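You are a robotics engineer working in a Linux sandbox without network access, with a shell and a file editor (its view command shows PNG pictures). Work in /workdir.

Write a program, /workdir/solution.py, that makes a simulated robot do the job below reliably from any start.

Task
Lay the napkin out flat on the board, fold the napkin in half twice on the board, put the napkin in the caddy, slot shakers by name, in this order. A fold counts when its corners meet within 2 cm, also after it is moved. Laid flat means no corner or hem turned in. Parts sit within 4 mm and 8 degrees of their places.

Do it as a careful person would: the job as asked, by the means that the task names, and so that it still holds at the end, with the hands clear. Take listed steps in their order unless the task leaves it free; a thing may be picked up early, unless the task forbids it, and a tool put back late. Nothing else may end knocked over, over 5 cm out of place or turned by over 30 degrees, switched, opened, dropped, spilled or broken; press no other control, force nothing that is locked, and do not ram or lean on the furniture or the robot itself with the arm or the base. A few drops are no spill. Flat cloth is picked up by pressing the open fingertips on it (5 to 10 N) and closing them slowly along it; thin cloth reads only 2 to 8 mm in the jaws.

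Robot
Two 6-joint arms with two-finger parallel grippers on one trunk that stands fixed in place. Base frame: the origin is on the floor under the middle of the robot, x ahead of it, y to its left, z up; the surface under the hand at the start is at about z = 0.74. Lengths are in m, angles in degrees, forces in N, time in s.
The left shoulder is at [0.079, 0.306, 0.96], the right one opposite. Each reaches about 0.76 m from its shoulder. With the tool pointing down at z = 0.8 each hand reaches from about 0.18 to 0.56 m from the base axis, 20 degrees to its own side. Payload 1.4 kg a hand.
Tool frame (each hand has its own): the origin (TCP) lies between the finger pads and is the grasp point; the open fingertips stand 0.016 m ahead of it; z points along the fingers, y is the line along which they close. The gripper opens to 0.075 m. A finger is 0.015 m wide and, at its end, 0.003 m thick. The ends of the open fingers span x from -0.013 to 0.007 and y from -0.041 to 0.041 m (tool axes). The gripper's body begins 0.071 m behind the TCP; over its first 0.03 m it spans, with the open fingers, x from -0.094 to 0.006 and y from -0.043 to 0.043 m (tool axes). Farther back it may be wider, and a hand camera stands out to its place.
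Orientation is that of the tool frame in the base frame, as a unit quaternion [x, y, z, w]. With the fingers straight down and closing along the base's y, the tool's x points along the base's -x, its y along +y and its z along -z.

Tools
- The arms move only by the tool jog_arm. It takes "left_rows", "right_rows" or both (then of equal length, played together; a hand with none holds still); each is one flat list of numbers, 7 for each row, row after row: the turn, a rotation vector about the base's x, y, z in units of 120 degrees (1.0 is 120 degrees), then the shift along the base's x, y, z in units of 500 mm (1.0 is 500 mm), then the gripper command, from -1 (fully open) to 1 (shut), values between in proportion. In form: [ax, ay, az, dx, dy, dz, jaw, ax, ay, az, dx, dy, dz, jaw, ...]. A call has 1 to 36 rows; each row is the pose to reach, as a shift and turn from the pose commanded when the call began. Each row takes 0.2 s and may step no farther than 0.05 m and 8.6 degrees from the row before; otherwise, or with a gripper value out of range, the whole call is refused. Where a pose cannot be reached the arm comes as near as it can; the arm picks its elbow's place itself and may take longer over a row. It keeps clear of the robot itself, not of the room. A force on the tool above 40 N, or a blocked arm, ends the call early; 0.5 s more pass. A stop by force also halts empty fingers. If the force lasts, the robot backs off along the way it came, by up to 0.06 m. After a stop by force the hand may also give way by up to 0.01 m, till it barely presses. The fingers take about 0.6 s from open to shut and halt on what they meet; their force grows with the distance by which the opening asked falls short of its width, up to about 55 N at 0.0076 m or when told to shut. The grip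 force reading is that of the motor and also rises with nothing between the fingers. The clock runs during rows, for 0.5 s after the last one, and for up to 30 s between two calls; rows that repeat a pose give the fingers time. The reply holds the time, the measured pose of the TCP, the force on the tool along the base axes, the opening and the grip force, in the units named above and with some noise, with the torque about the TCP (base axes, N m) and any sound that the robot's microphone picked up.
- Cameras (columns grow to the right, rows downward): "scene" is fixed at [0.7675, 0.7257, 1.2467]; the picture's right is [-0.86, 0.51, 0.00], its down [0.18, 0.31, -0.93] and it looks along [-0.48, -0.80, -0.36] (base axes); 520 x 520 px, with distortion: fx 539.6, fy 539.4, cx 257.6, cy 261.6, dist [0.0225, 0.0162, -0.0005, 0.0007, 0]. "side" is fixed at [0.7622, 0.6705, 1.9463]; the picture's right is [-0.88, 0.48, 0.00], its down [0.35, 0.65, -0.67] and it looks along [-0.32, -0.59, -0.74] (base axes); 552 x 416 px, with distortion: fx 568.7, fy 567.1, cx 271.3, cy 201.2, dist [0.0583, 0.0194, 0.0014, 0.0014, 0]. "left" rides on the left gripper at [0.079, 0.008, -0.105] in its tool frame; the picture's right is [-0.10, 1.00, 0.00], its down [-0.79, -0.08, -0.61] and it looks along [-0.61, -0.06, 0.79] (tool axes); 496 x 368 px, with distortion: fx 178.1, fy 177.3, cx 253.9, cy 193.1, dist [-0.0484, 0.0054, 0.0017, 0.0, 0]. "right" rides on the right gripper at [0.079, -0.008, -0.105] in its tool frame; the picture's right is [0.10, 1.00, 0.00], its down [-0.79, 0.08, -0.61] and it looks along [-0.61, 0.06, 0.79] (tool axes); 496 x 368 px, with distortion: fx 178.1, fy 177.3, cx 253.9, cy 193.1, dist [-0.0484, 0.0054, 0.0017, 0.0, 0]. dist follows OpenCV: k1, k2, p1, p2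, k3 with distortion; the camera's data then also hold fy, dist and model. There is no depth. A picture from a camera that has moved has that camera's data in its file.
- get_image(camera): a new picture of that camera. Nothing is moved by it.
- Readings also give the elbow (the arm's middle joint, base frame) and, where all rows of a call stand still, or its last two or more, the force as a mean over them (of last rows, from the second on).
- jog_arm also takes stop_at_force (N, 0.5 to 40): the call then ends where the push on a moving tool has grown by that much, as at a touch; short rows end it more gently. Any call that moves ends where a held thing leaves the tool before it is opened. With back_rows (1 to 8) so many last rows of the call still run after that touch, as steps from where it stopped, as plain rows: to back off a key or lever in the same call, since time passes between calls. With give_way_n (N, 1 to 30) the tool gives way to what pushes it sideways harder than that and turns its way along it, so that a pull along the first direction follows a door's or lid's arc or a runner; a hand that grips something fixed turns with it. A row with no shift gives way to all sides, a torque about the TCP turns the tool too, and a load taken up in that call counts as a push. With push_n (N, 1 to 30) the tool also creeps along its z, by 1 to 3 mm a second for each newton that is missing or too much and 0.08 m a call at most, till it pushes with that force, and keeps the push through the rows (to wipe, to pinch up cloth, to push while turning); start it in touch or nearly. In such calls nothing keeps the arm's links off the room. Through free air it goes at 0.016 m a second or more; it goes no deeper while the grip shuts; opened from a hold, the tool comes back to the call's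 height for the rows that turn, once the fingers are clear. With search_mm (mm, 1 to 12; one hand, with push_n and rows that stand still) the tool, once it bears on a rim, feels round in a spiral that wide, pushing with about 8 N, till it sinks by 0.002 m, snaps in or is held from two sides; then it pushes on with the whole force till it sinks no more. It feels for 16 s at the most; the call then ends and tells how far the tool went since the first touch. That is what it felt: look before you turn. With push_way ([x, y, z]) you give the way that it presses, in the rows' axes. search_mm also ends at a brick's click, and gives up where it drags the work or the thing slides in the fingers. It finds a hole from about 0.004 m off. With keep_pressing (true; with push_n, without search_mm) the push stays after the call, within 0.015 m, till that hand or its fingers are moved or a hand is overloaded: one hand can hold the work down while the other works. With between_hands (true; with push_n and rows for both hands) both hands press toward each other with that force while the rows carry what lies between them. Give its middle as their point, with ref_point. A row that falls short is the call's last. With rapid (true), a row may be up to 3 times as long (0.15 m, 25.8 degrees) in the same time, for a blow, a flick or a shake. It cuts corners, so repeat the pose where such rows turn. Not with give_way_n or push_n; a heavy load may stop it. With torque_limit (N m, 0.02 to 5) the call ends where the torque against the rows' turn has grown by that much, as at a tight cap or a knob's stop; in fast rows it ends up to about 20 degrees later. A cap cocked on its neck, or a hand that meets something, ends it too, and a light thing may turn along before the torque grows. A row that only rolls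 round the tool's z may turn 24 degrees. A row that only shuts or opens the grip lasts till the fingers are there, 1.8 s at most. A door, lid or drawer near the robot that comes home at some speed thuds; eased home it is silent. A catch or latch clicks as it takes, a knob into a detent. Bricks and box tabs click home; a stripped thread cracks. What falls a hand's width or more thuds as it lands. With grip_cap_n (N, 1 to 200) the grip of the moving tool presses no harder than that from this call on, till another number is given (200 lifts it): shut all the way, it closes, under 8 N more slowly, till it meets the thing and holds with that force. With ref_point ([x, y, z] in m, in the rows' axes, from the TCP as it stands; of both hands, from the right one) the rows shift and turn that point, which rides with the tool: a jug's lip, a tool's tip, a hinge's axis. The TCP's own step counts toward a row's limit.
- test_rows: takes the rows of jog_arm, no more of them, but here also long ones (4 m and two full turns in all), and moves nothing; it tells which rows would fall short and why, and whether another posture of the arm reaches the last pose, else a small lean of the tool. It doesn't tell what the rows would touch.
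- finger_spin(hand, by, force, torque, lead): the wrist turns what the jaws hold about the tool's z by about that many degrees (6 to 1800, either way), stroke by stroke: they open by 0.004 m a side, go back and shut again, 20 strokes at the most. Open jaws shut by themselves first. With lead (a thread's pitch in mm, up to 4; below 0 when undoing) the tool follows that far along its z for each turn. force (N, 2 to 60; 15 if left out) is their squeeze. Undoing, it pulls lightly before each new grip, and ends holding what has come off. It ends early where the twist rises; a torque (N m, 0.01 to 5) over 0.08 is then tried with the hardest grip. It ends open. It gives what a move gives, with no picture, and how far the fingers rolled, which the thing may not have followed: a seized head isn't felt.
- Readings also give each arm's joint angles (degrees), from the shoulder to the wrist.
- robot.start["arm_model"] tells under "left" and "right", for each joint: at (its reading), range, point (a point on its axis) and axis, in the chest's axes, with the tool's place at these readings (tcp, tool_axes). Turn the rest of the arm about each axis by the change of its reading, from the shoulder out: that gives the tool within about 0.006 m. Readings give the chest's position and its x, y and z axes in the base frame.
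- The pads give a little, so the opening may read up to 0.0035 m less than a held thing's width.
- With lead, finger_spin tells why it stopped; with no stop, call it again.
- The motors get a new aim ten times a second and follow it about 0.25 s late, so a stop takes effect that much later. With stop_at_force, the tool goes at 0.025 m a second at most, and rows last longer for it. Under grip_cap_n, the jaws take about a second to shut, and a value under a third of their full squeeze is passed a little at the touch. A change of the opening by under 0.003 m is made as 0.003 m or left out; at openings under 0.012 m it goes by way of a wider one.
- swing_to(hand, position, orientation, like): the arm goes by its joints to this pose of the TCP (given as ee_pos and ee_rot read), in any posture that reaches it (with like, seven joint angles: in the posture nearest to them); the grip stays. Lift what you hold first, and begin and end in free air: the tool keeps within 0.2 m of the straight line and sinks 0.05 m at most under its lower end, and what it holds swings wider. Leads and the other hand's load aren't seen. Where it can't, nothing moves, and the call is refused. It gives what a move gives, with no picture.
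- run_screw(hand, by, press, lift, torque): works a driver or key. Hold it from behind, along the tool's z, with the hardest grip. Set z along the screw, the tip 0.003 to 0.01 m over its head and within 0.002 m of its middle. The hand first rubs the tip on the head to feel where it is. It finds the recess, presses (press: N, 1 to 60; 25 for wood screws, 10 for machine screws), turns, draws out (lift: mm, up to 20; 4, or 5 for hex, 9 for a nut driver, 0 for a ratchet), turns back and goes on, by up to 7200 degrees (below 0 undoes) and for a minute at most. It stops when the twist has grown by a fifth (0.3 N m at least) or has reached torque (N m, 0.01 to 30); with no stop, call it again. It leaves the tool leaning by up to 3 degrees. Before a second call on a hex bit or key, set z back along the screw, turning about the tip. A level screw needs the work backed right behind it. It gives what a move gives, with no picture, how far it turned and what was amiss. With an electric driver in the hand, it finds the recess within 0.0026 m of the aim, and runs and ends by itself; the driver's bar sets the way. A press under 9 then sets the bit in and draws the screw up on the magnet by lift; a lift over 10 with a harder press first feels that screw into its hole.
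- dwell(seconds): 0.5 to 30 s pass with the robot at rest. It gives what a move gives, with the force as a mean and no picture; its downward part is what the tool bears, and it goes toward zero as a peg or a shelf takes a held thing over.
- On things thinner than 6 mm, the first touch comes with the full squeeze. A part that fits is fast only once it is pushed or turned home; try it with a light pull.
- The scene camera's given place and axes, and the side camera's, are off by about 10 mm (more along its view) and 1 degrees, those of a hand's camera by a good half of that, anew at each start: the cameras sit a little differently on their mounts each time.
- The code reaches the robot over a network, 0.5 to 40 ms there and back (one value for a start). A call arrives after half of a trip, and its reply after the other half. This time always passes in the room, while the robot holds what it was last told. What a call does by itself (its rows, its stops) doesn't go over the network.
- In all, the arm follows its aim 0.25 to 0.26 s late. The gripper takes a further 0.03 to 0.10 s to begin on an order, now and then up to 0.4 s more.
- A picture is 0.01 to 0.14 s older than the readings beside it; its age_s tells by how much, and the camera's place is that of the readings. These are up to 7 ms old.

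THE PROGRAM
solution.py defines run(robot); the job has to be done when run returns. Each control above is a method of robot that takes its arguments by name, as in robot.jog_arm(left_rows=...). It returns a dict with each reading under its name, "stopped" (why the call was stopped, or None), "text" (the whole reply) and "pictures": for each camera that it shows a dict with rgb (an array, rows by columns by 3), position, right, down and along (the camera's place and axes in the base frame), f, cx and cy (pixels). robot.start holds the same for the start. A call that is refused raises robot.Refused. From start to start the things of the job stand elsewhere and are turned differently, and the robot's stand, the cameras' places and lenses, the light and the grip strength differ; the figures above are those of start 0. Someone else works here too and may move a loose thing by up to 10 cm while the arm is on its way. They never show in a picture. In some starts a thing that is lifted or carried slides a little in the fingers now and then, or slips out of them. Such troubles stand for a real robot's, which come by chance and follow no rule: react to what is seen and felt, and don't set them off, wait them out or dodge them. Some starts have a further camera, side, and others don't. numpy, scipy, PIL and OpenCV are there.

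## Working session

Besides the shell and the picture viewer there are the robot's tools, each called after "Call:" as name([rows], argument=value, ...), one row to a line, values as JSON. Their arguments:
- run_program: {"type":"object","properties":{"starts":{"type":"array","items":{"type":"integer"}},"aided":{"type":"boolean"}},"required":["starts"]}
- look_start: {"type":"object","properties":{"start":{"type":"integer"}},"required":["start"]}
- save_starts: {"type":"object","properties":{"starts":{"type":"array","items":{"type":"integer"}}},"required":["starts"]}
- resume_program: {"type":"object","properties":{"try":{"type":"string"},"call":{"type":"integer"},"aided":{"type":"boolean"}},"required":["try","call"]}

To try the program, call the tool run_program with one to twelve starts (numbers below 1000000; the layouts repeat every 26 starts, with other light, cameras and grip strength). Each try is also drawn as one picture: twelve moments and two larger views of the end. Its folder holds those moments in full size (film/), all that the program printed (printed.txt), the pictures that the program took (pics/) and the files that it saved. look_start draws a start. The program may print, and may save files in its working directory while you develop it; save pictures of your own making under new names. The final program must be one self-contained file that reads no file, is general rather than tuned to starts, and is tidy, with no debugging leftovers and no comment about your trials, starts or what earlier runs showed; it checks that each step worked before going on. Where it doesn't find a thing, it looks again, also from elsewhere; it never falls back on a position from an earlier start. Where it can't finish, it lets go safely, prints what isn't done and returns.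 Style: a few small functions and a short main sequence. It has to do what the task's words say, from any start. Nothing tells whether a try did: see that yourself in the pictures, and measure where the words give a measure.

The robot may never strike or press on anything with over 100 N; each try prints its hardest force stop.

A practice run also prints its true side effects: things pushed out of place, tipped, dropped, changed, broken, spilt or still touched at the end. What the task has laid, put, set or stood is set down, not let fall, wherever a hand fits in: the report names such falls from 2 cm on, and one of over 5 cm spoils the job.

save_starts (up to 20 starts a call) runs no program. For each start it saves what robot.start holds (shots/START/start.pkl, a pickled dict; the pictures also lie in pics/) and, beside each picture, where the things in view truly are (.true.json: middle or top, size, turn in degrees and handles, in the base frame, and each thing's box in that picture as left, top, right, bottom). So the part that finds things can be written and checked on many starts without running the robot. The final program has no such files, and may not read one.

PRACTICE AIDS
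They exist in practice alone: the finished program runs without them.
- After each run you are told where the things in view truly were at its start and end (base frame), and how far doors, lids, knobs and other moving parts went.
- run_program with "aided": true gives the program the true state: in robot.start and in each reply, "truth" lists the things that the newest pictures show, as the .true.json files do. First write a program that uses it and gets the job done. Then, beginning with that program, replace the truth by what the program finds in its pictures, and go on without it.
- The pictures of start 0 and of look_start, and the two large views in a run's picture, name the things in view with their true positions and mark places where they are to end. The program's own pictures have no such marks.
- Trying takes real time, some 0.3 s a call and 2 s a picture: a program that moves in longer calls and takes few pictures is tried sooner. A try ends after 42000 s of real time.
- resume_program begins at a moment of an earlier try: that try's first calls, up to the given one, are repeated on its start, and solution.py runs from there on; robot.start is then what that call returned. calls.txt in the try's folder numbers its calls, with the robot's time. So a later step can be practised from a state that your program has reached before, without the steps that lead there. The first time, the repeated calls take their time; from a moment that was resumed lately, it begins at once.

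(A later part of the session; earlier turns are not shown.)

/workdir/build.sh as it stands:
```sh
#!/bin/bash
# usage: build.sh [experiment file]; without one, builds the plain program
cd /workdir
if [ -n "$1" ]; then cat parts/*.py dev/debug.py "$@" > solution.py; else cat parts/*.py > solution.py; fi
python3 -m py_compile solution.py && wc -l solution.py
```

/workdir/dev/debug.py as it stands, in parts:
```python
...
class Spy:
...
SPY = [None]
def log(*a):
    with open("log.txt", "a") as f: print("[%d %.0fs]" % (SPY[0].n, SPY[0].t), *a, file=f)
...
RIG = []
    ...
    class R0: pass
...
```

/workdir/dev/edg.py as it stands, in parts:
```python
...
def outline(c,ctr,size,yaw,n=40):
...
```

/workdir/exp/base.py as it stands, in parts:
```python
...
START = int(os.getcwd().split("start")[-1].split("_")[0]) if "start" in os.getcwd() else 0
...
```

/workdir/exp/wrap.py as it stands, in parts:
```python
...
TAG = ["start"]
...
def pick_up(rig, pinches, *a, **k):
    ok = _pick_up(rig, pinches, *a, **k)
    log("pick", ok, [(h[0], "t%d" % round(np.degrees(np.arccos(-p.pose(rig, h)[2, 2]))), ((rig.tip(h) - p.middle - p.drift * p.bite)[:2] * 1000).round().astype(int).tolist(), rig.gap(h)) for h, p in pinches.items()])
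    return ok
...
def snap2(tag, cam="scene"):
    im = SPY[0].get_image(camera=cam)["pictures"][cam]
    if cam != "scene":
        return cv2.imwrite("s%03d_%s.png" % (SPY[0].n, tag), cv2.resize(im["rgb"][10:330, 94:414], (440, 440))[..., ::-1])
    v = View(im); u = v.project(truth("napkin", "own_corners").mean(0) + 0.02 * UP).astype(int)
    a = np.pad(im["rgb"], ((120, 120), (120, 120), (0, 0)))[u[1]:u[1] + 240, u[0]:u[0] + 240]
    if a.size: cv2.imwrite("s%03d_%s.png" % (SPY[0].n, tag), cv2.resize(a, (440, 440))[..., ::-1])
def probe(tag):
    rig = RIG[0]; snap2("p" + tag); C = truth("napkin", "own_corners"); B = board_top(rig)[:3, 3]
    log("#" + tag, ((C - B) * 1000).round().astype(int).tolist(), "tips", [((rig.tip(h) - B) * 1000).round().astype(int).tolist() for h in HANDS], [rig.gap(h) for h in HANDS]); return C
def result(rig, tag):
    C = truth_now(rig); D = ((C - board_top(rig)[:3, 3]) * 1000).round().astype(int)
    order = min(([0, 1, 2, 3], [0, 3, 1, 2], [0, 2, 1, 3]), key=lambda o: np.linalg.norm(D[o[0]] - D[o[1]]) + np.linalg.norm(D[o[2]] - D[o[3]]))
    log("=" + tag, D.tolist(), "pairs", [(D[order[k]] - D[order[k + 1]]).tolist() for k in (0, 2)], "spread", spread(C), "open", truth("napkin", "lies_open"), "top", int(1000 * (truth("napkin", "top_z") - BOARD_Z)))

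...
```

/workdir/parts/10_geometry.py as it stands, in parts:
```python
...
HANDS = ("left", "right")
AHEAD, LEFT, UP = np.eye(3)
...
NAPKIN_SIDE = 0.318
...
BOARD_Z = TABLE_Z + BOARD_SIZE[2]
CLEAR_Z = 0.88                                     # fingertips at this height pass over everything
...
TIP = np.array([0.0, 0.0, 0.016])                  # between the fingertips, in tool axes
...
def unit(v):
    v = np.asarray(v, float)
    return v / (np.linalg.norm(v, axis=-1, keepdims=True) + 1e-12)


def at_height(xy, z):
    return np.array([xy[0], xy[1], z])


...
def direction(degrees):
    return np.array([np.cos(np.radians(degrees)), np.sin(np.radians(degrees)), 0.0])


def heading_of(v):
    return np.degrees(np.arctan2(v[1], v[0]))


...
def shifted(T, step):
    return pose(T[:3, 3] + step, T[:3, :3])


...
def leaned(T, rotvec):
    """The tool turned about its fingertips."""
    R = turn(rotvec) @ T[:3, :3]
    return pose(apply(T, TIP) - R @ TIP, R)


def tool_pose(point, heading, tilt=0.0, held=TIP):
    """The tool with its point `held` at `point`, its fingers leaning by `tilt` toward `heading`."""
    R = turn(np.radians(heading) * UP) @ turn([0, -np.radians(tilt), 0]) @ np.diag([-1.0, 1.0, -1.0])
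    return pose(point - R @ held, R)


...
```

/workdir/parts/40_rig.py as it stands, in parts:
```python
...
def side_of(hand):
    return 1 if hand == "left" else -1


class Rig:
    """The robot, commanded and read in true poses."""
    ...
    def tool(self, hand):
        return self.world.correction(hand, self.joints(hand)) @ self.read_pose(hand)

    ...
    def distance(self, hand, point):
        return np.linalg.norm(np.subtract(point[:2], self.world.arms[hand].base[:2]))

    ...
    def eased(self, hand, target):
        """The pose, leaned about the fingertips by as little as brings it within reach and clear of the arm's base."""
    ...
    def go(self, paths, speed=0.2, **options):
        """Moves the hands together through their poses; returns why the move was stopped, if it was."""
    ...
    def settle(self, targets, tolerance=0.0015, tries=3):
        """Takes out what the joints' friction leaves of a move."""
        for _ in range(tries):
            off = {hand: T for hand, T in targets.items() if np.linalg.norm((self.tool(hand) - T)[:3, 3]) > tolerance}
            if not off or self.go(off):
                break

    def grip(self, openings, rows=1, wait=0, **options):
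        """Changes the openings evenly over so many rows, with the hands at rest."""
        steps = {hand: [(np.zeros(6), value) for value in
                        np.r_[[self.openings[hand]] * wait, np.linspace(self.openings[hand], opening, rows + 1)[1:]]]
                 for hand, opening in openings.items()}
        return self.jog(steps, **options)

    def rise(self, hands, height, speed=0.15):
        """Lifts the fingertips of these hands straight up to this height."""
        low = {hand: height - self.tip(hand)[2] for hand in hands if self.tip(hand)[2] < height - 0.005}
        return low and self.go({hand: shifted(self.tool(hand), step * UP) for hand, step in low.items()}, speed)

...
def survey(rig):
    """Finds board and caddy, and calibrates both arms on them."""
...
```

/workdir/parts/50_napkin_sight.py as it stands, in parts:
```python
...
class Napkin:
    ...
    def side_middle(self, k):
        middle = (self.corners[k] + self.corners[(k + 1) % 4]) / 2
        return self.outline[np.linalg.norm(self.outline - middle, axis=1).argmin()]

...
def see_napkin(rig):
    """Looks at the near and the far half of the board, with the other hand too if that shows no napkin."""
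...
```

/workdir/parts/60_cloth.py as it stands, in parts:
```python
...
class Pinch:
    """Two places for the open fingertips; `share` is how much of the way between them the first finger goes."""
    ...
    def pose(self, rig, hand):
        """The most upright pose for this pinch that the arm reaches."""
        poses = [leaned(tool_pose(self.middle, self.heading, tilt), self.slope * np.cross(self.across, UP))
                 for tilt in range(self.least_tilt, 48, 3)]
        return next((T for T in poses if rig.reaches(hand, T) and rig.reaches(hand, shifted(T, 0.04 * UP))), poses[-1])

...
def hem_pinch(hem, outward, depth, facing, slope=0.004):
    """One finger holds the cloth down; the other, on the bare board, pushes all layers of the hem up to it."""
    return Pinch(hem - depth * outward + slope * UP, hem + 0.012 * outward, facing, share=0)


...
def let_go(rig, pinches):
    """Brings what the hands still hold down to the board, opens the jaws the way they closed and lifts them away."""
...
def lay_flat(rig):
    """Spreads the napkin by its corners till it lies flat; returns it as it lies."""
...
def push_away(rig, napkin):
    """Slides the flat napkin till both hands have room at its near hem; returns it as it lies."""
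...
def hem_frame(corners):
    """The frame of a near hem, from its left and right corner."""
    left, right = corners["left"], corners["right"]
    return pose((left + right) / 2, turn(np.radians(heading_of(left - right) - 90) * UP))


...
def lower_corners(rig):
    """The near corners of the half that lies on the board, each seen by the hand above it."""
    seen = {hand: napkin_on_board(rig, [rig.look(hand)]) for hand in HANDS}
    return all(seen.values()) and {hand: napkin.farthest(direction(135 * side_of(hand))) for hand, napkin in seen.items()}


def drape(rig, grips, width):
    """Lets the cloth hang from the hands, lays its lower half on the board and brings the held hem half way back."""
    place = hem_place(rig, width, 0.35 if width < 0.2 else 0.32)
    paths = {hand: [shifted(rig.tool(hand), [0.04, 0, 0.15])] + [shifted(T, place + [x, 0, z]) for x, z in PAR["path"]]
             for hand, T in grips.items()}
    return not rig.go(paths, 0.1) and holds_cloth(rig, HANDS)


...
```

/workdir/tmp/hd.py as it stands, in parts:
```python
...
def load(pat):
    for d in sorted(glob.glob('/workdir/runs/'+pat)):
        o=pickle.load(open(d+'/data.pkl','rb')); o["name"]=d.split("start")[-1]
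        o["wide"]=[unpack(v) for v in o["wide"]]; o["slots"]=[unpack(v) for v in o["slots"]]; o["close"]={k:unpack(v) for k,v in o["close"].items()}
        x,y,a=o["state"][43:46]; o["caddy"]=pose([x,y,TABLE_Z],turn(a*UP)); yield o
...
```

```bash
cd /workdir; ls exp; cat dev/debug.py; echo ------; cat exp/e21.py | head -60; echo -----; cat exp/g5.py | head -50
```

```text
base.py
cloth.py
common.py
e1.py
e10.py
e11.py
e12.py
e13.py
e14.py
e15.py
e16.py
e17.py
e18.py
e19.py
e2.py
e20.py
e21.py
e3.py
e4.py
e5.py
e6.py
e7.py
e8.py
e9.py
f1.py
f2.py
f3.py
f4.py
f5.py
f6.py
f7.py
g1.py
g2.py
g3.py
g4.py
g5.py
h1.py
p1.py
p2.py
p3.py
p4.py
q1.py
wrap.py


# ---- development only
import pickle, os, time, sys, traceback
np.set_printoptions(suppress=True, linewidth=200, precision=3)
class Spy:
    def __init__(s, robot):
        s.r, s.start, s.Refused, s.n = robot, robot.start, robot.Refused, 0
        s.truth = robot.start.get("truth"); s.calls = []; s.t = 0; s.boards = [t for t in s.truth or [] if t["name"] == "board"]
    def __getattr__(s, name):
        def call(**kw):
            r = getattr(s.r, name)(**kw); s.n += 1; s.t = r.get("t", s.t)
            if r.get("truth"): s.truth = r["truth"]
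            s.boards = s.boards or [t for t in s.truth or [] if t["name"] == "board"]
            if r.get("stopped"): log("STOPPED", r["stopped"])
            for k in r:
                if "out of reach" in k or "short" in k: log(k, r[k])
            s.calls.append((name, kw, {k: v for k, v in r.items() if k != "pictures"}))
            return r
        return call
SPY = [None]
def log(*a):
    with open("log.txt", "a") as f: print("[%d %.0fs]" % (SPY[0].n, SPY[0].t), *a, file=f)
def truth(name, key="centre"):
    v = np.array([t[key] for t in SPY[0].truth if t["name"] == name and key in t][0])
    if RIG and key in ("centre", "top", "own_corners", "corners"):
        b = [t for t in SPY[0].boards if "yaw" in t][0]
        v = apply(RIG[0].world.frame("board") @ np.linalg.inv(pose([*b.get("top", b.get("centre"))[:2], TABLE_Z], turn(np.radians(b["yaw"] + 90) * UP))), v)
    return v
RIG = []
def snap(tag, cams=("scene",)):
    for c in cams:
        if c in ("side",) and c not in SIDE: continue
        im = SPY[0].get_image(camera=c)["pictures"][c]["rgb"]
        cv2.imwrite("s%03d_%s_%s.png" % (SPY[0].n, tag, c), im[..., ::-1])
    t = [t for t in SPY[0].truth or [] if t["name"] == "napkin"]
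    if t: log("snap", tag, t[0]["own_corners"], {k: v for k, v in t[0].items() if k not in ("own_corners", "corners", "name")})
SIDE = ["side"]
def keep(tag, obj):
    pickle.dump(obj.__dict__ if isinstance(obj, View) else obj, open("k%03d_%s.pkl" % (SPY[0].n, tag), "wb"))
def checkpoint(rig, **extra):
    pickle.dump(({k: v for k, v in rig.__dict__.items() if k not in ("robot", "world")}, rig.world.state, rig.world.covariance, extra), open("cp%03d.pkl" % SPY[0].n, "wb"))
    log("checkpoint")
def restore(robot, path, start):
    class R0: pass
    r0 = R0(); r0.start = pickle.load(open("/workdir/shots/%d/start.pkl" % start, "rb"))
    rig = Rig(r0); d, rig.world.state, rig.world.covariance, extra = pickle.load(open(path, "rb"))
    rig.__dict__.update(d); rig.robot = robot
    RIG[:] = [rig]
    if 'left_ee_pos' in robot.start: rig.reading = robot.start
    return rig, extra
def run(robot):
    SPY[0] = Spy(robot)
    try: experiment(SPY[0])
    except Exception: log(traceback.format_exc())
    finally: pickle.dump(SPY[0].calls, open("calls.pkl", "wb"))
------
def rolled(T, axis, deg):
    tip = apply(T, TIP); R = turn(np.radians(deg) * np.asarray(axis)) @ T[:3, :3]; return pose(tip - R @ TIP, R)
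def zoom(tag, h):
    im = SPY[0].get_image(camera=h)["pictures"][h]["rgb"][60:300, 130:370]
    cv2.imwrite("s%03d_%s.png" % (SPY[0].n, tag), im[::-1, ::-1, ::-1])
def edge_push(rig, h, hem, out, heading, d, o, roll, n, shut=0.0):
    b = d + o; axis = np.cross(UP, out)
    T = rolled(reach_pose(rig, h, at_height(hem + (o - d) / 2 * out, BOARD_Z), heading), axis, roll); rig.openings[h] = b
    rig.go({h: [shifted(T, 0.08 * UP), shifted(T, 0.03 * UP)]}); rig.go({h: shifted(T, 0.014 * UP)}, 0.1); rig.settle({h: shifted(T, 0.014 * UP)})
    rig.grip({h: b}, rows=7, push_n=n, push_way=[0, 0, -1]); touch = ((rig.tip(h) - apply(T, TIP)) * 1000).round()
    ops = list(np.linspace(b, shut, int((b - shut) / 0.004) + 1)) + [shut] * 3
    rig.jog({h: [(np.r_[-out * (b - o_) / 2, 0, 0, 0], o_) for o_ in ops]}, push_n=n, push_way=[0, 0, -1])
    log("touch", touch, "shut", ((rig.tip(h) - at_height(hem - d * out, BOARD_Z)) * 1000).round(), rig.gap(h), rig.reading[h + "_finger_force"], "tilt", round(np.degrees(np.arccos(-T[2, 2]))))
    rig.go({h: shifted(rig.tool(h), 0.02 * UP)}, 0.05)
def fold2(rig, V):
    C = truth_now(rig); h = "right"; d = V.get("d", .045); f = V.get("f", .45)
    G = (C[1] + C[2]) / 2 + f * 0.155 * X; E = (C[0] + C[3]) / 2 + f * 0.155 * X
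    edge_push(rig, h, E, -Y, 0, d, V.get("o", 0.012), V.get("roll", 4), V.get("n", 7), V.get("shut", 0))
    L = 0.158 - d; mid = at_height((E + G) / 2, BOARD_Z); k = V.get("k", 0.9)
    P = lambda a: rolled(tool_pose(mid - L * np.cos(np.radians(a)) * Y + (0.015 + k * L * np.sin(np.radians(a))) * UP + np.array([V.get("dx", 0), V.get("dy", 0), V.get("dz", 0)]) * a / 180, 0), X, -V.get("end", 0) * a / 180)
    rig.go({h: [P(a) for a in (20, 45, 70, 90, 115, 140, 165, 180)]}, 0.1); state(rig, "down"); log(rig.gap(h), rig.reading[h + "_finger_force"])
    rig.grip({h: 0.075}, rows=4)
    rig.go({h: shifted(rig.tool(h), 0.04 * UP)}, 0.1); zoom("open", h); C = state(rig, "fold2"); log("SPREAD", spread(C))
def stow(rig, V):
    C = truth_now(rig); h = "right"; d = V.get("cd", .035); K = apply(rig.world.frame("caddy"), [-0.036, 0, 0.006])
    O = C[1:3].mean(0) + 0.151 * X - 0.151 * Y; u = direction(-45)
    edge_push(rig, h, O, u, 45, d, 0.015, V.get("croll", 4), 7, V.get("cshut", 0)); state(rig, "held"); zoom("held", h)
    L = 0.222 - d; a = at_height(rig.tip(h), BOARD_Z); c = a - L * u; e = K - 0.111 * u
    arc = lambda c, an, k=1.0: tool_pose(c + L * np.cos(np.radians(an)) * u + (0.01 + k * L * np.sin(np.radians(an))) * UP, 45)
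    if V.get("lift", 1):
        rig.go({h: [tool_pose(a + 0.1 * UP, 45), tool_pose(at_height(a - 0.05 * u, 1.0), 45)]}, 0.1); state(rig, "hang", ("scene",))
        rig.go({h: [tool_pose(at_height(e, 1.0), 45)]}, 0.1); state(rig, "over")
        rig.go({h: [arc(e, 85, 0.97), arc(e, 65, 0.93), arc(e, 45, 0.9), arc(e, 20, 0.9), arc(e, 0)]}, 0.08)
    else:
        rig.go({h: [tool_pose(at_height(a, 0.79), 45), tool_pose(at_height(K - 0.06 * X + 0.12 * Y, 0.795), 20), tool_pose(at_height(K - 0.02 * X + 0.02 * Y, 0.78), 35), arc(e, 0)]}, 0.08)
    state(rig, "in", ("scene",))
    rig.grip({h: 0.06}, rows=4); rig.go({h: shifted(rig.tool(h), 0.07 * UP)}, 0.1); top_view(rig, "stowed", K); C = state(rig, "stowed"); log("SPREAD", spread(C), ((truth("napkin") - K) * 1000).round())
def experiment(robot):
    V = variant(); rig = resumed(robot, "039", 0)
    stow(rig, V)
-----
def flip(rig, n, v, free):
    ends = {"left": n.corners[1], "right": n.corners[2]}
    along = unit(ends["left"] - ends["right"]); back = -np.cross(along, UP); d = v.get("d", 0.027)
    pinches = {}; tilts = dict(zip(HANDS, v.get("tilts", (0, 0)))); heads = dict(zip(HANDS, v.get("heads", (45, -45))))
    for hand, corner in ends.items():
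        out = unit(back + side_of(hand) * along)
        if abs(heads[hand]) == 90: out, corner, dd = back, corner - 0.012 * side_of(hand) * along, 0.033
        else: dd = d
        pinches[hand] = p = Pinch(corner - dd * out, corner + 0.01 * out, heads[hand], share=0)
        if tilts[hand]: p.pose = lambda rig, hand, p=p: tool_pose(p.middle, p.heading, tilts[hand])
    log("room", rig.have_room({h: p.pose(rig, h) for h, p in pinches.items()}))
    if pick_up(rig, pinches):
        tips(rig, "picked")
        B = board_top(rig)[:3, 3]; xc = max(B[0] - 0.16, 0.28); y0 = np.clip(0, B[1] - v["play"], B[1] + v["play"])
        w = np.linalg.norm(rig.tip("left") - rig.tip("right")); yaw = v.get("yaw", 0)
        def at(x, z, s): return {h: tool_pose([x, y0 + side_of(h) * w / 2, BOARD_Z + z], pinches[h].heading + s * yaw * side_of(h), tilts[h]) for h in HANDS}
        def path(pts, speed=0.1): return rig.go({h: [at(*p)[h] for p in pts] for h in HANDS}, speed)
        log(path([(xc - 0.04, 0.14, 0.3), (xc + 0.02, 0.135, 0.5), (xc + 0.10, 0.06, 1)])); C = tips(rig, "low"); snap2("low")
        if free:
            goal = {"left": C[free[0]], "right": C[free[1]]}; a = unit((goal["left"] - goal["right"]) * [1, 1, 0])
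            goal = {h: goal[h] - d * unit(side_of(h) * a + np.cross(a, UP)) for h in HANDS}
        else:
            g = C[2:].mean(0) - d * unit(AHEAD + LEFT); goal = {"left": g, "right": g - w * LEFT}
        T = {h: tool_pose(at_height(goal[h], BOARD_Z + v.get("h", 0.012)), pinches[h].heading + yaw * side_of(h), tilts[h]) for h in HANDS}
        log(rig.go(T, 0.06)); rig.settle(T); tips(rig, "placed"); snap2("placed", "left")
        rig.grip(dict.fromkeys(HANDS, v.get("open", 0.03)), rows=4); tips(rig, "opened"); snap2("opened", "left")
        rig.rise(HANDS, CLEAR_Z, 0.1)
    else: let_go(rig, pinches)
def experiment(robot):
    v = variant(); rig = resumed(robot, v["run"], v["k"]); TAG[0] = "x"
    n = see_napkin(rig); pairs(rig, "before"); TAG[0] = "flipped"
    flip(rig, n, v, v.get("free")); see_napkin(rig); pairs(rig, "after")
```

```bash
cd /workdir; for r in 036 037 038 039 040 041; do for d in runs/${r}_*; do echo "== $d"; grep -v "^  File\|^    \|checkpoint" $d/log.txt | cut -c1-220 | tail -9; ls $d | grep png | tr '\n' ' '; echo; done; done; grep -h "FLAT" runs/094*/log.txt runs/09[0-2]*/log.txt runs/08*/log.txt 2>/dev/null | head -0; for d in runs/094_*; do echo $d $(grep FLAT $d/log.txt); done
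```

```text
== runs/036_start25
[24 162s] pinch right tilt 6 touch [-1. -0.  7.] shut [2. 0. 7.] (0.0046, 10.4) then 0.0045 10.3
[25 162s] @pinched [[130, 44, 11], [-170, 50, 1], [-182, 28, 1], [122, 42, 1]] sides [300, 25, 305, 13] diag [313, 292] open 0.42 top 29
[27 164s] @leaned [[113, 49, 12], [-154, 55, 1], [-179, 30, 4], [111, 44, 1]] sides [267, 35, 291, 12] diag [293, 265] open 0.39 top 53
[35 183s] pinch left tilt 14 touch [ 2. -3.  4.] shut [ 8. -6.  4.] (0.0029, 22.2) then 0.0029 22.4
[36 183s] @pinched [[85, 70, 11], [-103, 82, 1], [-141, 63, 3], [80, 63, 1]] sides [188, 42, 220, 13] diag [225, 184] open 0.34 top 52
[39 186s] @hang [[31, 71, 80], [-10, 62, 73], [-10, 41, 42], [15, 62, 77]] sides [43, 37, 47, 19] diag [63, 25] open 0.08 top 222
[41 191s] @down [[-43, 98, 10], [-68, 89, 1], [-10, 74, 1], [-44, 85, 1]] sides [28, 59, 35, 16] diag [41, 24] open 0.21 top 62
[47 205s] @fold2 [[-38, 96, 11], [-65, 88, 1], [-8, 73, 1], [-41, 85, 1]] sides [30, 59, 35, 15] diag [39, 24] open 0.27 top 25
[47 205s] SPREAD 58
film.png s009_hang_scene.png s011_down_scene.png s016_fold1_top.png s025_pinched_right.png s027_leaned_right.png s036_pinched_left.png s038_hang_scene.png s039_hang_left.png s041_down_scene.png s046_fold2_top.png s047_fold2_scene.png 
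== runs/037_start25
[0 0s] variant f=.3,d=.024
[7 145s] touch [1. 1. 8.] roll -0.2
[8 148s] shut [ 7. 13.  9.] 0.0019 tilt 18
[11 149s] @pinched [[-102, -143, 1], [-91, 165, 4], [-81, 166, 13], [-103, -137, 2]] sides [308, 13, 304, 6] diag [310, 302] open 0.5 top 22
[14 152s] @hang [[-102, -143, 1], [-93, 163, 4], [-97, -39, 92], [-103, -137, 2]] sides [306, 220, 133, 6] diag [138, 300] open 0.4 top 102
[16 155s] @down [[-102, -143, 1], [-136, 70, 1], [-77, -159, 7], [-105, -137, 4]] sides [216, 237, 36, 7] diag [30, 209] open 0.34 top 36
[23 160s] @fold2 [[-100, -207, -1], [-137, 16, 1], [-79, -228, 2], [-104, -201, 2]] sides [226, 251, 37, 8] diag [30, 219] open 0.35 top 33
[23 160s] SPREAD 250
film.png s010_pinched.png s013_hang_scene.png s014_hang_right.png s016_down_scene.png s017_down.png s019_open.png s022_fold2_top.png s023_fold2_scene.png 
== runs/038_start25
[0 0s] variant f=.42,d=.03,roll=4,k=.5
[7 145s] touch [1. 0. 9.] roll -1.6
[8 148s] shut [11. 19.  9.] 0.0029 tilt 21
[11 149s] @pinched [[-104, -138, 1], [-65, 169, 23], [-72, 166, 37], [-105, -132, 2]] sides [310, 16, 302, 6] diag [308, 304] open 0.49 top 41
[14 152s] @hang [[-103, -139, 1], [-78, -22, 92], [-84, -42, 93], [-104, -134, 2]] sides [150, 21, 131, 5] diag [135, 146] open 0.29 top 92
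[16 155s] @down [[-103, -140, 1], [-59, -147, 50], [-67, -156, 55], [-107, -135, 3]] sides [66, 13, 69, 7] diag [67, 68] open 0.23 top 54
[23 160s] @fold2 [[-104, -206, 1], [-57, -238, 28], [-76, -249, 27], [-107, -202, 3]] sides [63, 22, 61, 5] diag [58, 66] open 0.24 top 43
[23 160s] SPREAD 66
film.png s010_pinched.png s013_hang_scene.png s014_hang_right.png s016_down_scene.png s017_down.png s019_open.png s022_fold2_top.png s023_fold2_scene.png 
== runs/039_start25
[0 0s] variant f=.45,d=.045
[4 141s] touch [ 0. -2.  7.] outer lower by deg 3.7
[5 146s] shut [-1. -5.  7.] 0.0019 18.9 tilt 4
[8 146s] @pinched [[-72, -157, 1], [-95, 158, 1], [-104, 159, 2], [-77, -150, 10]] sides [316, 9, 310, 12] diag [318, 309] open 0.48 top 28
[10 149s] @hang [[-54, -52, 116], [-95, 158, 1], [-104, 159, 2], [-63, -45, 112]] sides [243, 9, 235, 12] diag [245, 234] open 0.32 top 136
[12 152s] @down [[-83, 86, 12], [-95, 158, 1], [-104, 159, 2], [-74, 79, 13]] sides [74, 9, 86, 11] diag [77, 83] open 0.27 top 48
[18 157s] @fold2 [[-86, 146, 17], [-95, 158, 1], [-103, 160, 3], [-87, 159, 24]] sides [22, 8, 26, 15] diag [26, 24] open 0.27 top 27
[18 157s] SPREAD 26
film.png s007_pinched.png s010_hang_scene.png s012_down_scene.png s014_open.png s017_fold2_top.png 
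== runs/040_start25
[0 0s] variant f=.45,d=.045,rows=3
[4 142s] touch [-1. -1.  7.] outer lower by deg 3.8
[5 146s] shut [ 2. -4.  6.] 0.0022 31.2 tilt 4
[8 147s] @pinched [[-76, -155, 1], [-95, 158, 1], [-104, 160, 2], [-78, -146, 9]] sides [314, 9, 307, 12] diag [316, 305] open 0.48 top 27
[10 148s] @down [[-74, 82, 4], [-96, 158, 1], [-104, 161, 2], [-92, 109, 17]] sides [79, 9, 55, 35] diag [85, 52] open 0.25 top 48
[16 157s] @fold2 [[-93, 61, 6], [-95, 158, 1], [-103, 160, 2], [-102, 112, 4]] sides [97, 8, 48, 52] diag [100, 46] open 0.25 top 35
[16 157s] SPREAD 99
film.png s007_pinched.png s010_down_scene.png s012_open.png s015_fold2_top.png 
== runs/041_start25
[0 0s] variant f=.12,d=.045
[6 142s] touch [1. 1. 7.] outer lower by deg 4.1
[7 147s] shut [ 1. -2.  6.] 0.0026 17.2 tilt 4
[10 148s] @pinched [[-97, -118, 1], [-96, 158, 1], [-108, 156, 2], [-95, -112, 35]] sides [276, 12, 270, 35] diag [274, 272] open 0.48 top 35
[12 150s] @hang [[-99, -2, 113], [-96, 158, 1], [-108, 157, 2], [-97, 8, 146]] sides [195, 12, 208, 35] diag [194, 209] open 0.32 top 146
[14 153s] @down [[-97, 107, 13], [-96, 158, 1], [-108, 157, 1], [-96, 116, 46]] sides [52, 12, 62, 34] diag [53, 62] open 0.27 top 46
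[20 157s] @fold2 [[-99, 142, 22], [-94, 159, 1], [-106, 158, 3], [-102, 156, 31]] sides [27, 12, 28, 17] diag [26, 31] open 0.27 top 37
[20 157s] SPREAD 31
film.png s009_pinched.png s012_hang_scene.png s014_down_scene.png s016_open.png s019_fold2_top.png 
runs/094_start10 [128 162s] FLAT 0.014
runs/094_start12 [111 151s] FLAT 0.008
runs/094_start13 [111 141s] FLAT 0.014
runs/094_start14 [221 282s] FLAT 0.02
runs/094_start2 [67 100s] FLAT 0.02
runs/094_start21 [221 297s] FLAT 0.008
runs/094_start5 [126 165s] FLAT 0.02
runs/094_start7 [107 152s] FLAT 0.014
runs/094_start9 [168 225s] FLAT 0.008
```

```bash
cd /workdir; python3 tmp/crop.py "039_*,041_*" "s*" 5 380; cat tmp/crop.py
```

```text
import sys,glob,os,cv2,numpy as np
# usage: crop.py 'rundirglob' 'pat,pat' cols width : montage, scene pictures cropped round the napkin
d,pat,cols,w=sys.argv[1],sys.argv[2],int(sys.argv[3]),int(sys.argv[4]); ims=[]
for run in sorted(r for g in d.split(',') for r in glob.glob('/workdir/runs/'+g)):
  for f in sorted(f for p in pat.split(',') for f in glob.glob(f'{run}/{p}.png')):
    im=cv2.imread(f)
    if 'scene' in f or 'side' in f:
        g=im.astype(int); m=(g[...,2]>1.7*g[...,1])&(g[...,2]>70)&(abs(g[...,0]-g[...,1])<0.2*g[...,1])
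        wh=(g.min(2)>0.6*g.max(2))&(g.max(2)>110); k=np.ones((7,7),np.uint8)
        m=cv2.dilate(m.astype(np.uint8),k)*wh; m=cv2.GaussianBlur(m.astype(np.float32),(0,0),25); y,x=np.unravel_index(m.argmax(),m.shape)
        r=100 if 'scene' in f else 80
        y=np.clip(y,r,im.shape[0]-r);x=np.clip(x,r,im.shape[1]-r); im=im[y-r:y+r,x-r:x+r]
    elif im.shape[1]==496: im=im[10:330,94:414]
    im=cv2.resize(im,(w,w),interpolation=cv2.INTER_CUBIC if im.shape[0]<w else cv2.INTER_AREA)
    cv2.putText(im,run.split('start')[-1]+' '+os.path.basename(f)[5:-4],(3,12),0,0.42,(0,255,255),1); ims.append(im)
while len(ims)%cols: ims.append(ims[0]*0)
cv2.imwrite('/workdir/tmp/m.png',np.vstack([np.hstack(ims[i:i+cols]) for i in range(0,len(ims),cols)]))
```

View /workdir/tmp/m.png

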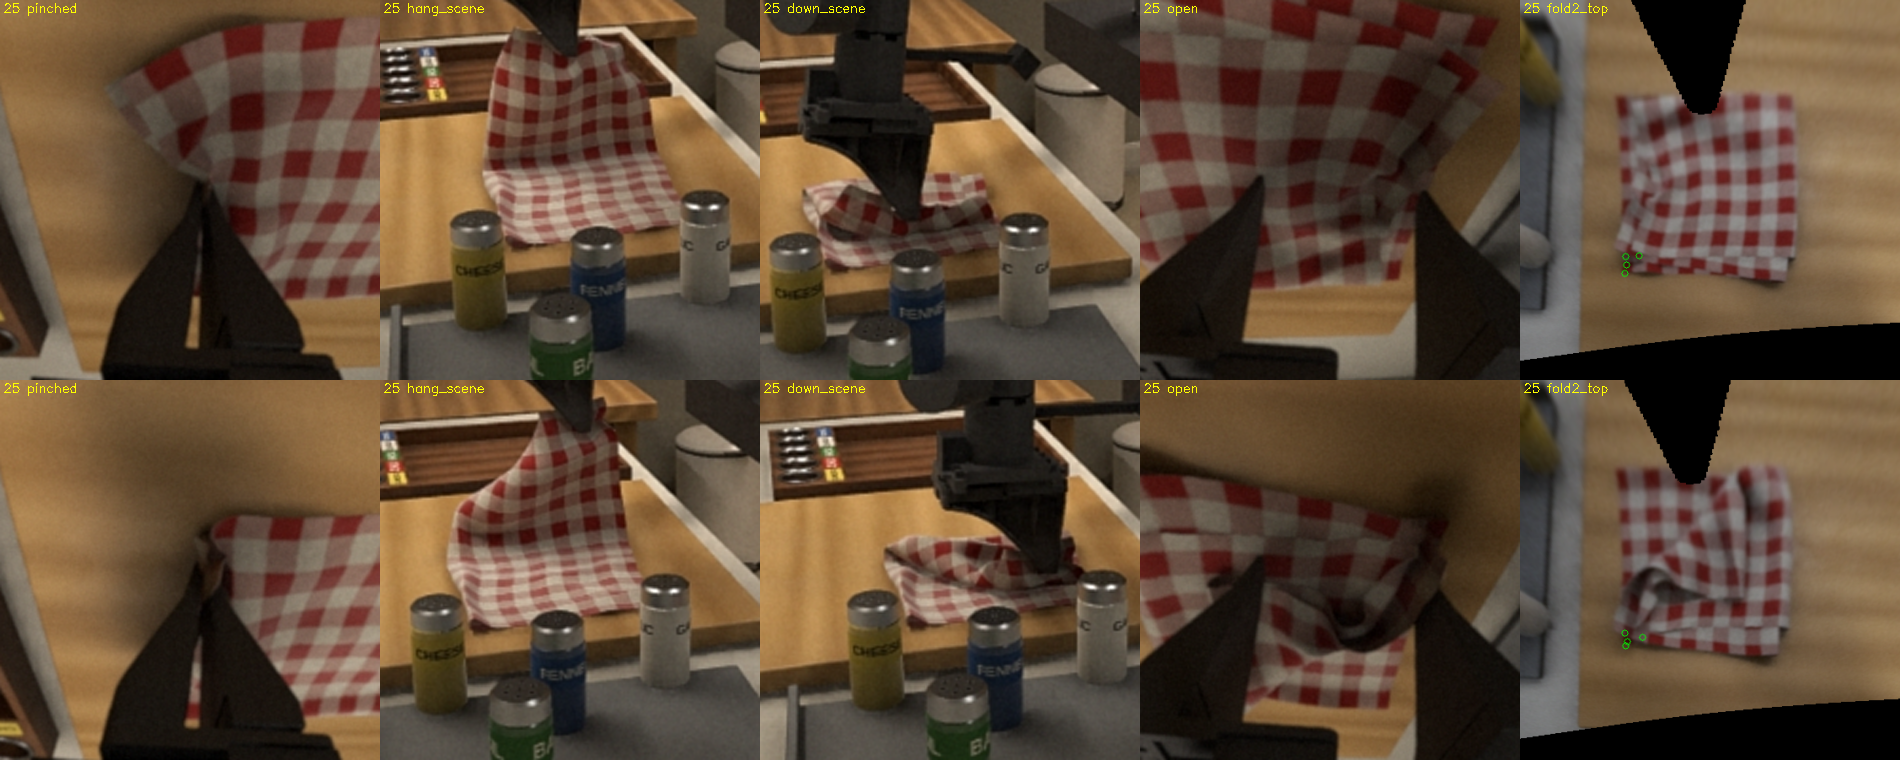

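```bash
cd /workdir; for s in 2 5 7 9 10 12 13 21; do grep -h "=strip\|#placed" runs/094_start$s/log.txt | head -2 | cut -c1-230; done; python3 - <<'E'
import glob,cv2,numpy as np
ims=[]
for s in (2,5,7,9,10,12,13,21):
    d='/workdir/runs/094_start%d'%s
    n=int([l for l in open(d+'/log.txt') if '=strip' in l][0][1:].split()[0])
    f=[f for f in sorted(glob.glob(d+'/s*_fold.png')) if int(f.split('/')[-1][1:4])<=n][-1]
    im=cv2.imread(f); cv2.putText(im,str(s),(3,14),0,0.5,(0,255,255),1); ims.append(im)
cv2.imwrite('/workdir/tmp/m.png',np.vstack([np.hstack(ims[:4]),np.hstack(ims[4:])]))
E
```

```text
[95 132s] #placed [[-162, -173, 1], [-144, 142, 1], [-118, 133, 5], [-141, -158, 20]] tips [[-129, 123, 19], [-142, -158, 19]] [0.0021, 0.0019]
[102 140s] =strip [[-162, -174, 1], [-144, 142, 1], [-158, 137, 2], [-160, -163, 2]] pairs [[-2, -11, -1], [14, 5, -1]] spread 316 open 0.52 top 18
[165 212s] #placed [[-93, -174, 1], [-52, 142, 1], [-37, 120, 16], [-62, -180, 21]] tips [[-38, 120, 19], [-58, -168, 20]] [0.0017, 0.0022]
[172 223s] =strip [[-95, -174, 1], [-50, 141, 1], [-66, 129, 2], [-76, -178, 7]] pairs [[-19, 4, -6], [16, 12, -1]] spread 320 open 0.51 top 17
[132 180s] #placed [[-104, -184, 1], [-119, 135, 1], [-101, 114, 11], [-85, -165, 13]] tips [[-101, 115, 14], [-85, -164, 14]] [0.0019, 0.0021]
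[139 188s] =strip [[-111, -188, 1], [-118, 131, 1], [-118, 126, 2], [-98, -177, 2]] pairs [[-13, -11, -1], [0, 5, -1]] spread 319 open 0.52 top 15
[193 254s] #placed [[-130, -192, 1], [-127, 122, 1], [-107, 102, 5], [-112, -172, 9]] tips [[-107, 104, 8], [-111, -174, 7]] [0.0018, 0.0021]
[200 262s] =strip [[-135, -195, 1], [-129, 124, 1], [-124, 122, 2], [-127, -181, 6]] pairs [[-8, -14, -5], [-5, 2, -1]] spread 319 open 0.51 top 14
[166 204s] #placed [[-107, -187, 1], [-131, 128, 1], [-107, 112, 11], [-84, -167, 12]] tips [[-108, 113, 14], [-87, -165, 13]] [0.0016, 0.0016]
[173 213s] =strip [[-107, -187, 1], [-131, 128, 1], [-136, 122, 11], [-93, -178, 2]] pairs [[-14, -9, -1], [5, 6, -10]] spread 316 open 0.53 top 14
[136 180s] #placed [[-154, -157, 1], [-174, 157, 1], [-148, 128, 5], [-132, -139, 7]] tips [[-149, 130, 7], [-134, -136, 8]] [0.0016, 0.0017]
[143 189s] =strip [[-155, -157, 1], [-174, 157, 1], [-158, 138, 2], [-139, -147, 2]] pairs [[-16, -10, -1], [-16, 19, -1]] spread 314 open 0.49 top 23
[139 173s] #placed [[-122, -163, 1], [-145, 153, 1], [-124, 136, 12], [-104, -145, 12]] tips [[-122, 137, 15], [-105, -144, 14]] [0.0014, 0.0014]
[147 183s] =strip [[-121, -163, 1], [-145, 153, 1], [-149, 150, 1], [-112, -152, 2]] pairs [[-9, -11, -1], [4, 3, 0]] spread 317 open 0.53 top 14
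[260 341s] #placed [[-44, -150, 1], [-45, 166, 1], [-23, 149, 5], [-23, -132, 7]] tips [[-24, 146, 8], [-25, -131, 8]] [0.0016, 0.0018]
[267 350s] =strip [[-44, -150, 1], [-47, 166, 1], [-49, 165, 4], [-31, -139, 2]] pairs [[-13, -11, -1], [2, 1, -3]] spread 316 open 0.52 top 15
```

View /workdir/tmp/m.png

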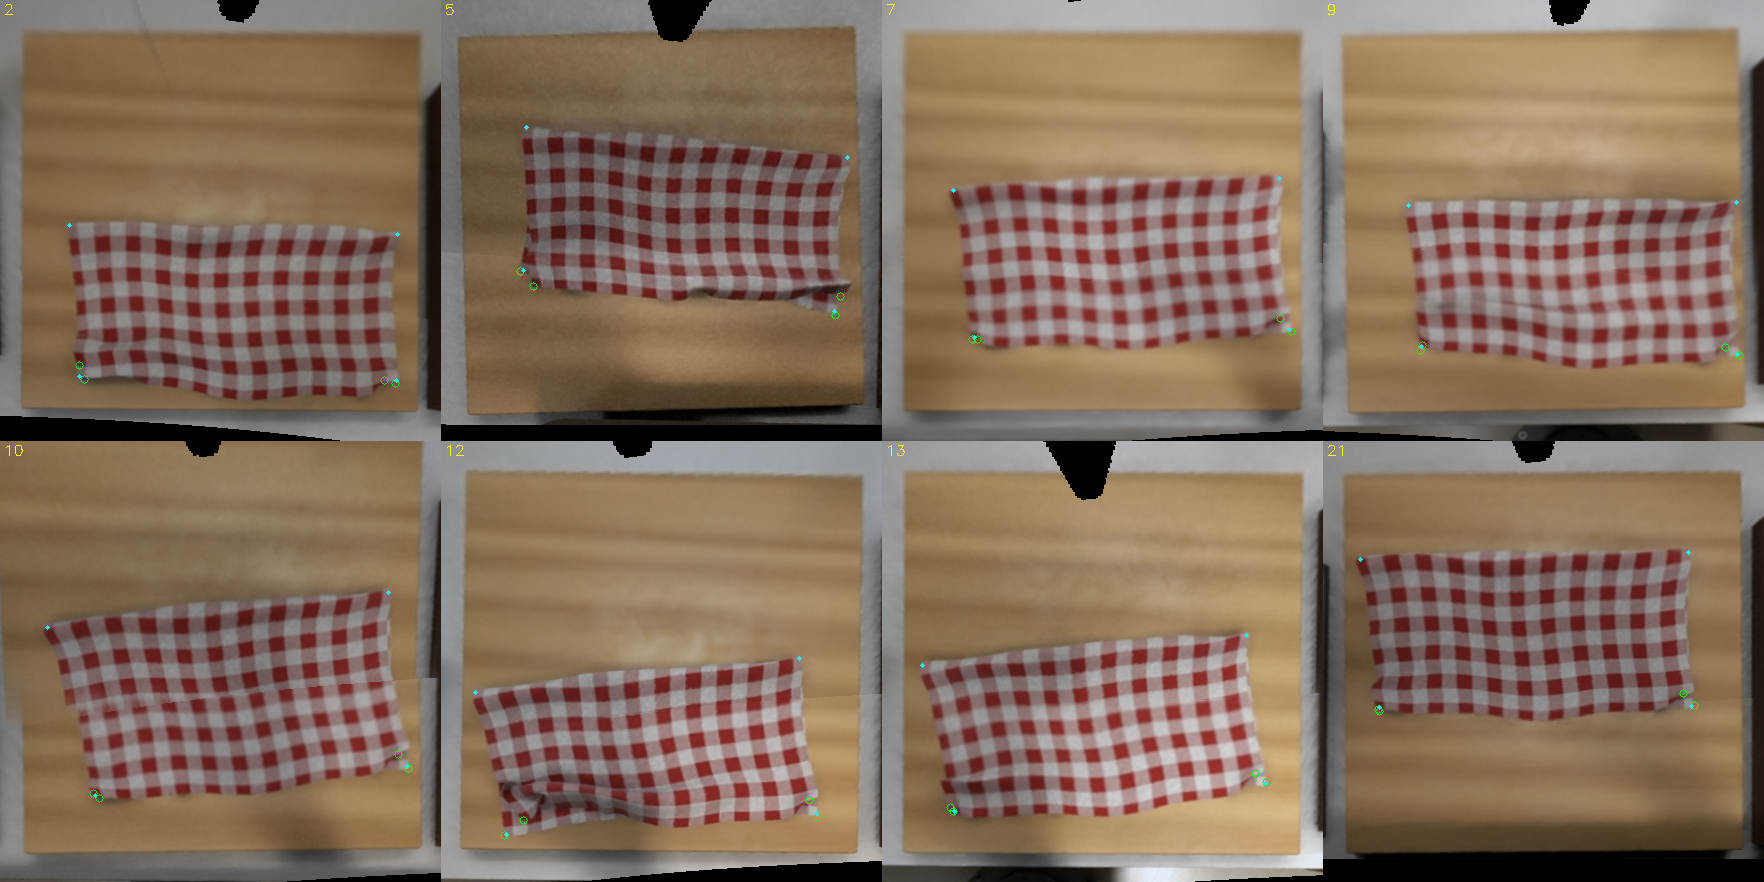

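```bash
cd /workdir; python3 - <<'E'
import re
s=open('dev/debug.py').read()
s=s.replace("""            r = getattr(s.r, name)(**kw); s.n += 1;""","""            if s.t > CAP[0]: raise TimeoutError("cap")
            r = getattr(s.r, name)(**kw); s.n += 1;""")
s=s.replace("SPY = [None]","SPY = [None]; CAP = [1500]")
s=s.replace("""rig.world.state, rig.world.covariance, extra), open(""","""rig.world.state, rig.world.covariance, dict(extra, start=LIGHT[0], boards=SPY[0].boards)), open(""")
s=s.replace("""    r0 = R0(); r0.start = pickle.load(open("/workdir/shots/%d/start.pkl" % start, "rb"))
    rig = Rig(r0); d, rig.world.state, rig.world.covariance, extra = pickle.load(open(path, "rb"))
""","""    d, state, covariance, extra = pickle.load(open(path, "rb"))
    r0 = R0(); r0.start = extra.get("start") or pickle.load(open("/workdir/shots/%d/start.pkl" % start, "rb")); LIGHT[0] = dict(r0.start, pictures={})
    rig = Rig(r0); rig.world.state, rig.world.covariance = state, covariance
    if extra.get("boards"): SPY[0].boards = extra["boards"]
""")
s=s.replace("""    SPY[0] = Spy(robot)
""","""    SPY[0] = Spy(robot); LIGHT[0] = dict(robot.start, pictures={})
""").replace("RIG = []","RIG = []; LIGHT = [None]")
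open('dev/debug.py','w').write(s)
E
cat > exp/p5.py <<'E'
def first_pinch(rig, hand, corner, hem, V):
    side = side_of(hand); kind, d, inset = V[hand[0]]
    if kind == "diag": return hem_pinch(corner, hem[:3, :3] @ direction(180 - 45 * side), d, 45 * side, 0)
    if kind == "side": return hem_pinch(corner + inset * hem[:3, 0], side * hem[:3, 1], d, 0, 0)
    if kind == "near": return hem_pinch(corner - inset * side * hem[:3, 1], -hem[:3, 0], d, 90 * side if V.get("out") else -90 * side, 0)
    if kind == "ridge":
        m = corner + inset * (hem[:3, :3] @ direction(-45 * side)); a = hem[:3, :3] @ direction(45 * side)
        return Pinch(m - d / 2 * a, m + d / 2 * a, -45 * side)
def fold1(rig, napkin, V):
    TAG[0] = "fold1"
    corners = {"left": napkin.corners[1], "right": napkin.corners[2]}
    hem = hem_frame(corners); width = NAPKIN_SIDE
    pinches = {hand: first_pinch(rig, hand, corner, hem, V) for hand, corner in corners.items()}
    if pick_up(rig, pinches):
        grips = {}
        for hand, pinch in pinches.items():
            held = pinch.middle + pinch.drift * pinch.bite
            inset = (held - corners[hand]) @ hem[:3, :3] * [1, 1, 0]
            corners[hand] = side_of(hand) * width / 2 * LEFT
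            R = hem[:3, :3].T @ rig.tool(hand)[:3, :3]
            grips[hand] = pose(corners[hand] + inset - R @ TIP, R)
        if drape(rig, grips, width):
            for step in ([0.008, 0, 0.05], [0, 0, V.get("h1", 0.014)]):
                below = lower_corners(rig)
                hem = hem_frame(below)
                targets = {hand: pose(below[hand] + step, hem[:3, :3]) @ shifted(T, -corners[hand]) for hand, T in grips.items()}
                rig.go(targets, 0.06)
            rig.settle(targets); probe("placed")
    if V.get("wide1"): rig.grip(dict.fromkeys(HANDS, 0.075), rows=2); rig.grip(dict.fromkeys(HANDS, 0.075), rows=2)
    let_go(rig, pinches)
def fold2(rig, strip, V):
    TAG[0] = "fold2"; d, h = V.get("d", 0.045), V.get("h", 0.015); C = strip.corners
    start = strip.side_middle(2) if V.get("f") is None else strip.outline[np.linalg.norm(strip.outline - (C[2] + V["f"] * (C[3] - C[2])), axis=1).argmin()]
    out = np.cross(unit(C[3] - C[2]), UP); along = unit(C[0] - C[1]); onward = np.cross(UP, along)
    end = C[1] + np.linalg.norm(start - C[2]) * along
    hand = min(HANDS, key=lambda hand: max(rig.distance(hand, start), rig.distance(hand, end)))
    pinch = hem_pinch(start, out, d, 0, V.get("slope", 0.004))
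    if pick_up(rig, {hand: pinch}):
        snap2("held", hand); probe("held")
        a, b = at_height(pinch.first, BOARD_Z), end - (d - V.get("dy", 0)) * onward; mid, L = (a + b) / 2, (b - a) / 2
        h0, h1 = pinch.heading, heading_of(along)
        P = lambda t: leaned(tool_pose(mid - L * np.cos(t) + (h + V.get("k", 0.9) * np.linalg.norm(L) * np.sin(t)) * UP, h0 + (h1 - h0) * t / np.pi), along * np.radians(V.get("end", 0)) * t / np.pi)
        rig.go({hand: [P(t) for t in np.radians([20, 45, 70, 90, 115, 140, 165, 180])]}, 0.1); rig.settle({hand: rig.eased(hand, P(np.pi))}, 0.002)
        probe("down"); snap2("down", hand)
        rig.grip({hand: 0.075}, rows=V.get("rows", 4)); snap2("open", hand); probe("open")
    else: rig.grip({hand: 0.075}, rows=4)
    rig.rise([hand], CLEAR_Z, 0.1)
D27 = ("diag", 0.027, 0)
def both(*p): return dict(l=p, r=p)
VARIANTS = [dict(l=D27, r=("diag", 0.042, 0), d=0.045),
            dict(l=("diag", 0.042, 0), r=("diag", 0.056, 0), d=0.045, h=0.025),
            dict(l=D27, r=("diag", 0.018, 0), d=0.035),
            dict(both("side", 0.03, 0.015), d=0.055),
            dict(both("side", 0.045, 0.015), d=0.045, h=0.035),
            dict(both("near", 0.045, 0.015), d=0.065, slope=0.005),
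            dict(both("near", 0.045, 0.045), d=0.045, rows=1),
            dict(both("near", 0.03, 0.03), d=0.045, rows=10),
            dict(both("ridge", 0.05, 0.025), d=0.045, end=-25),
            dict(both("ridge", 0.04, 0.04), d=0.045, end=25),
            dict(both("side", 0.045, 0.035), d=0.028, slope=0.003),
            dict(l=D27, r=D27, wide1=1, h1=0.03, d=0.045, k=0.6)]
def experiment(robot):
    V = VARIANTS[(START // 26 - 1) % len(VARIANTS)]; log("V", V); CAP[0] = 330
    rig = Rig(robot); survey(rig); RIG[:] = [rig]
    n = lay_flat(rig); log("FLAT")
    n = push_away(rig, n); fold1(rig, n, V); TAG[0] = "strip"; n = see_napkin(rig); result(rig, "strip")
    fold2(rig, n, V); TAG[0] = "square"; n = see_napkin(rig); result(rig, "square")
E
./build.sh exp/base.py exp/wrap.py exp/p5.py; python3 -c "print([2+26*k for k in range(1,13)])"
```

```text
1579 solution.py
[28, 54, 80, 106, 132, 158, 184, 210, 236, 262, 288, 314]
```

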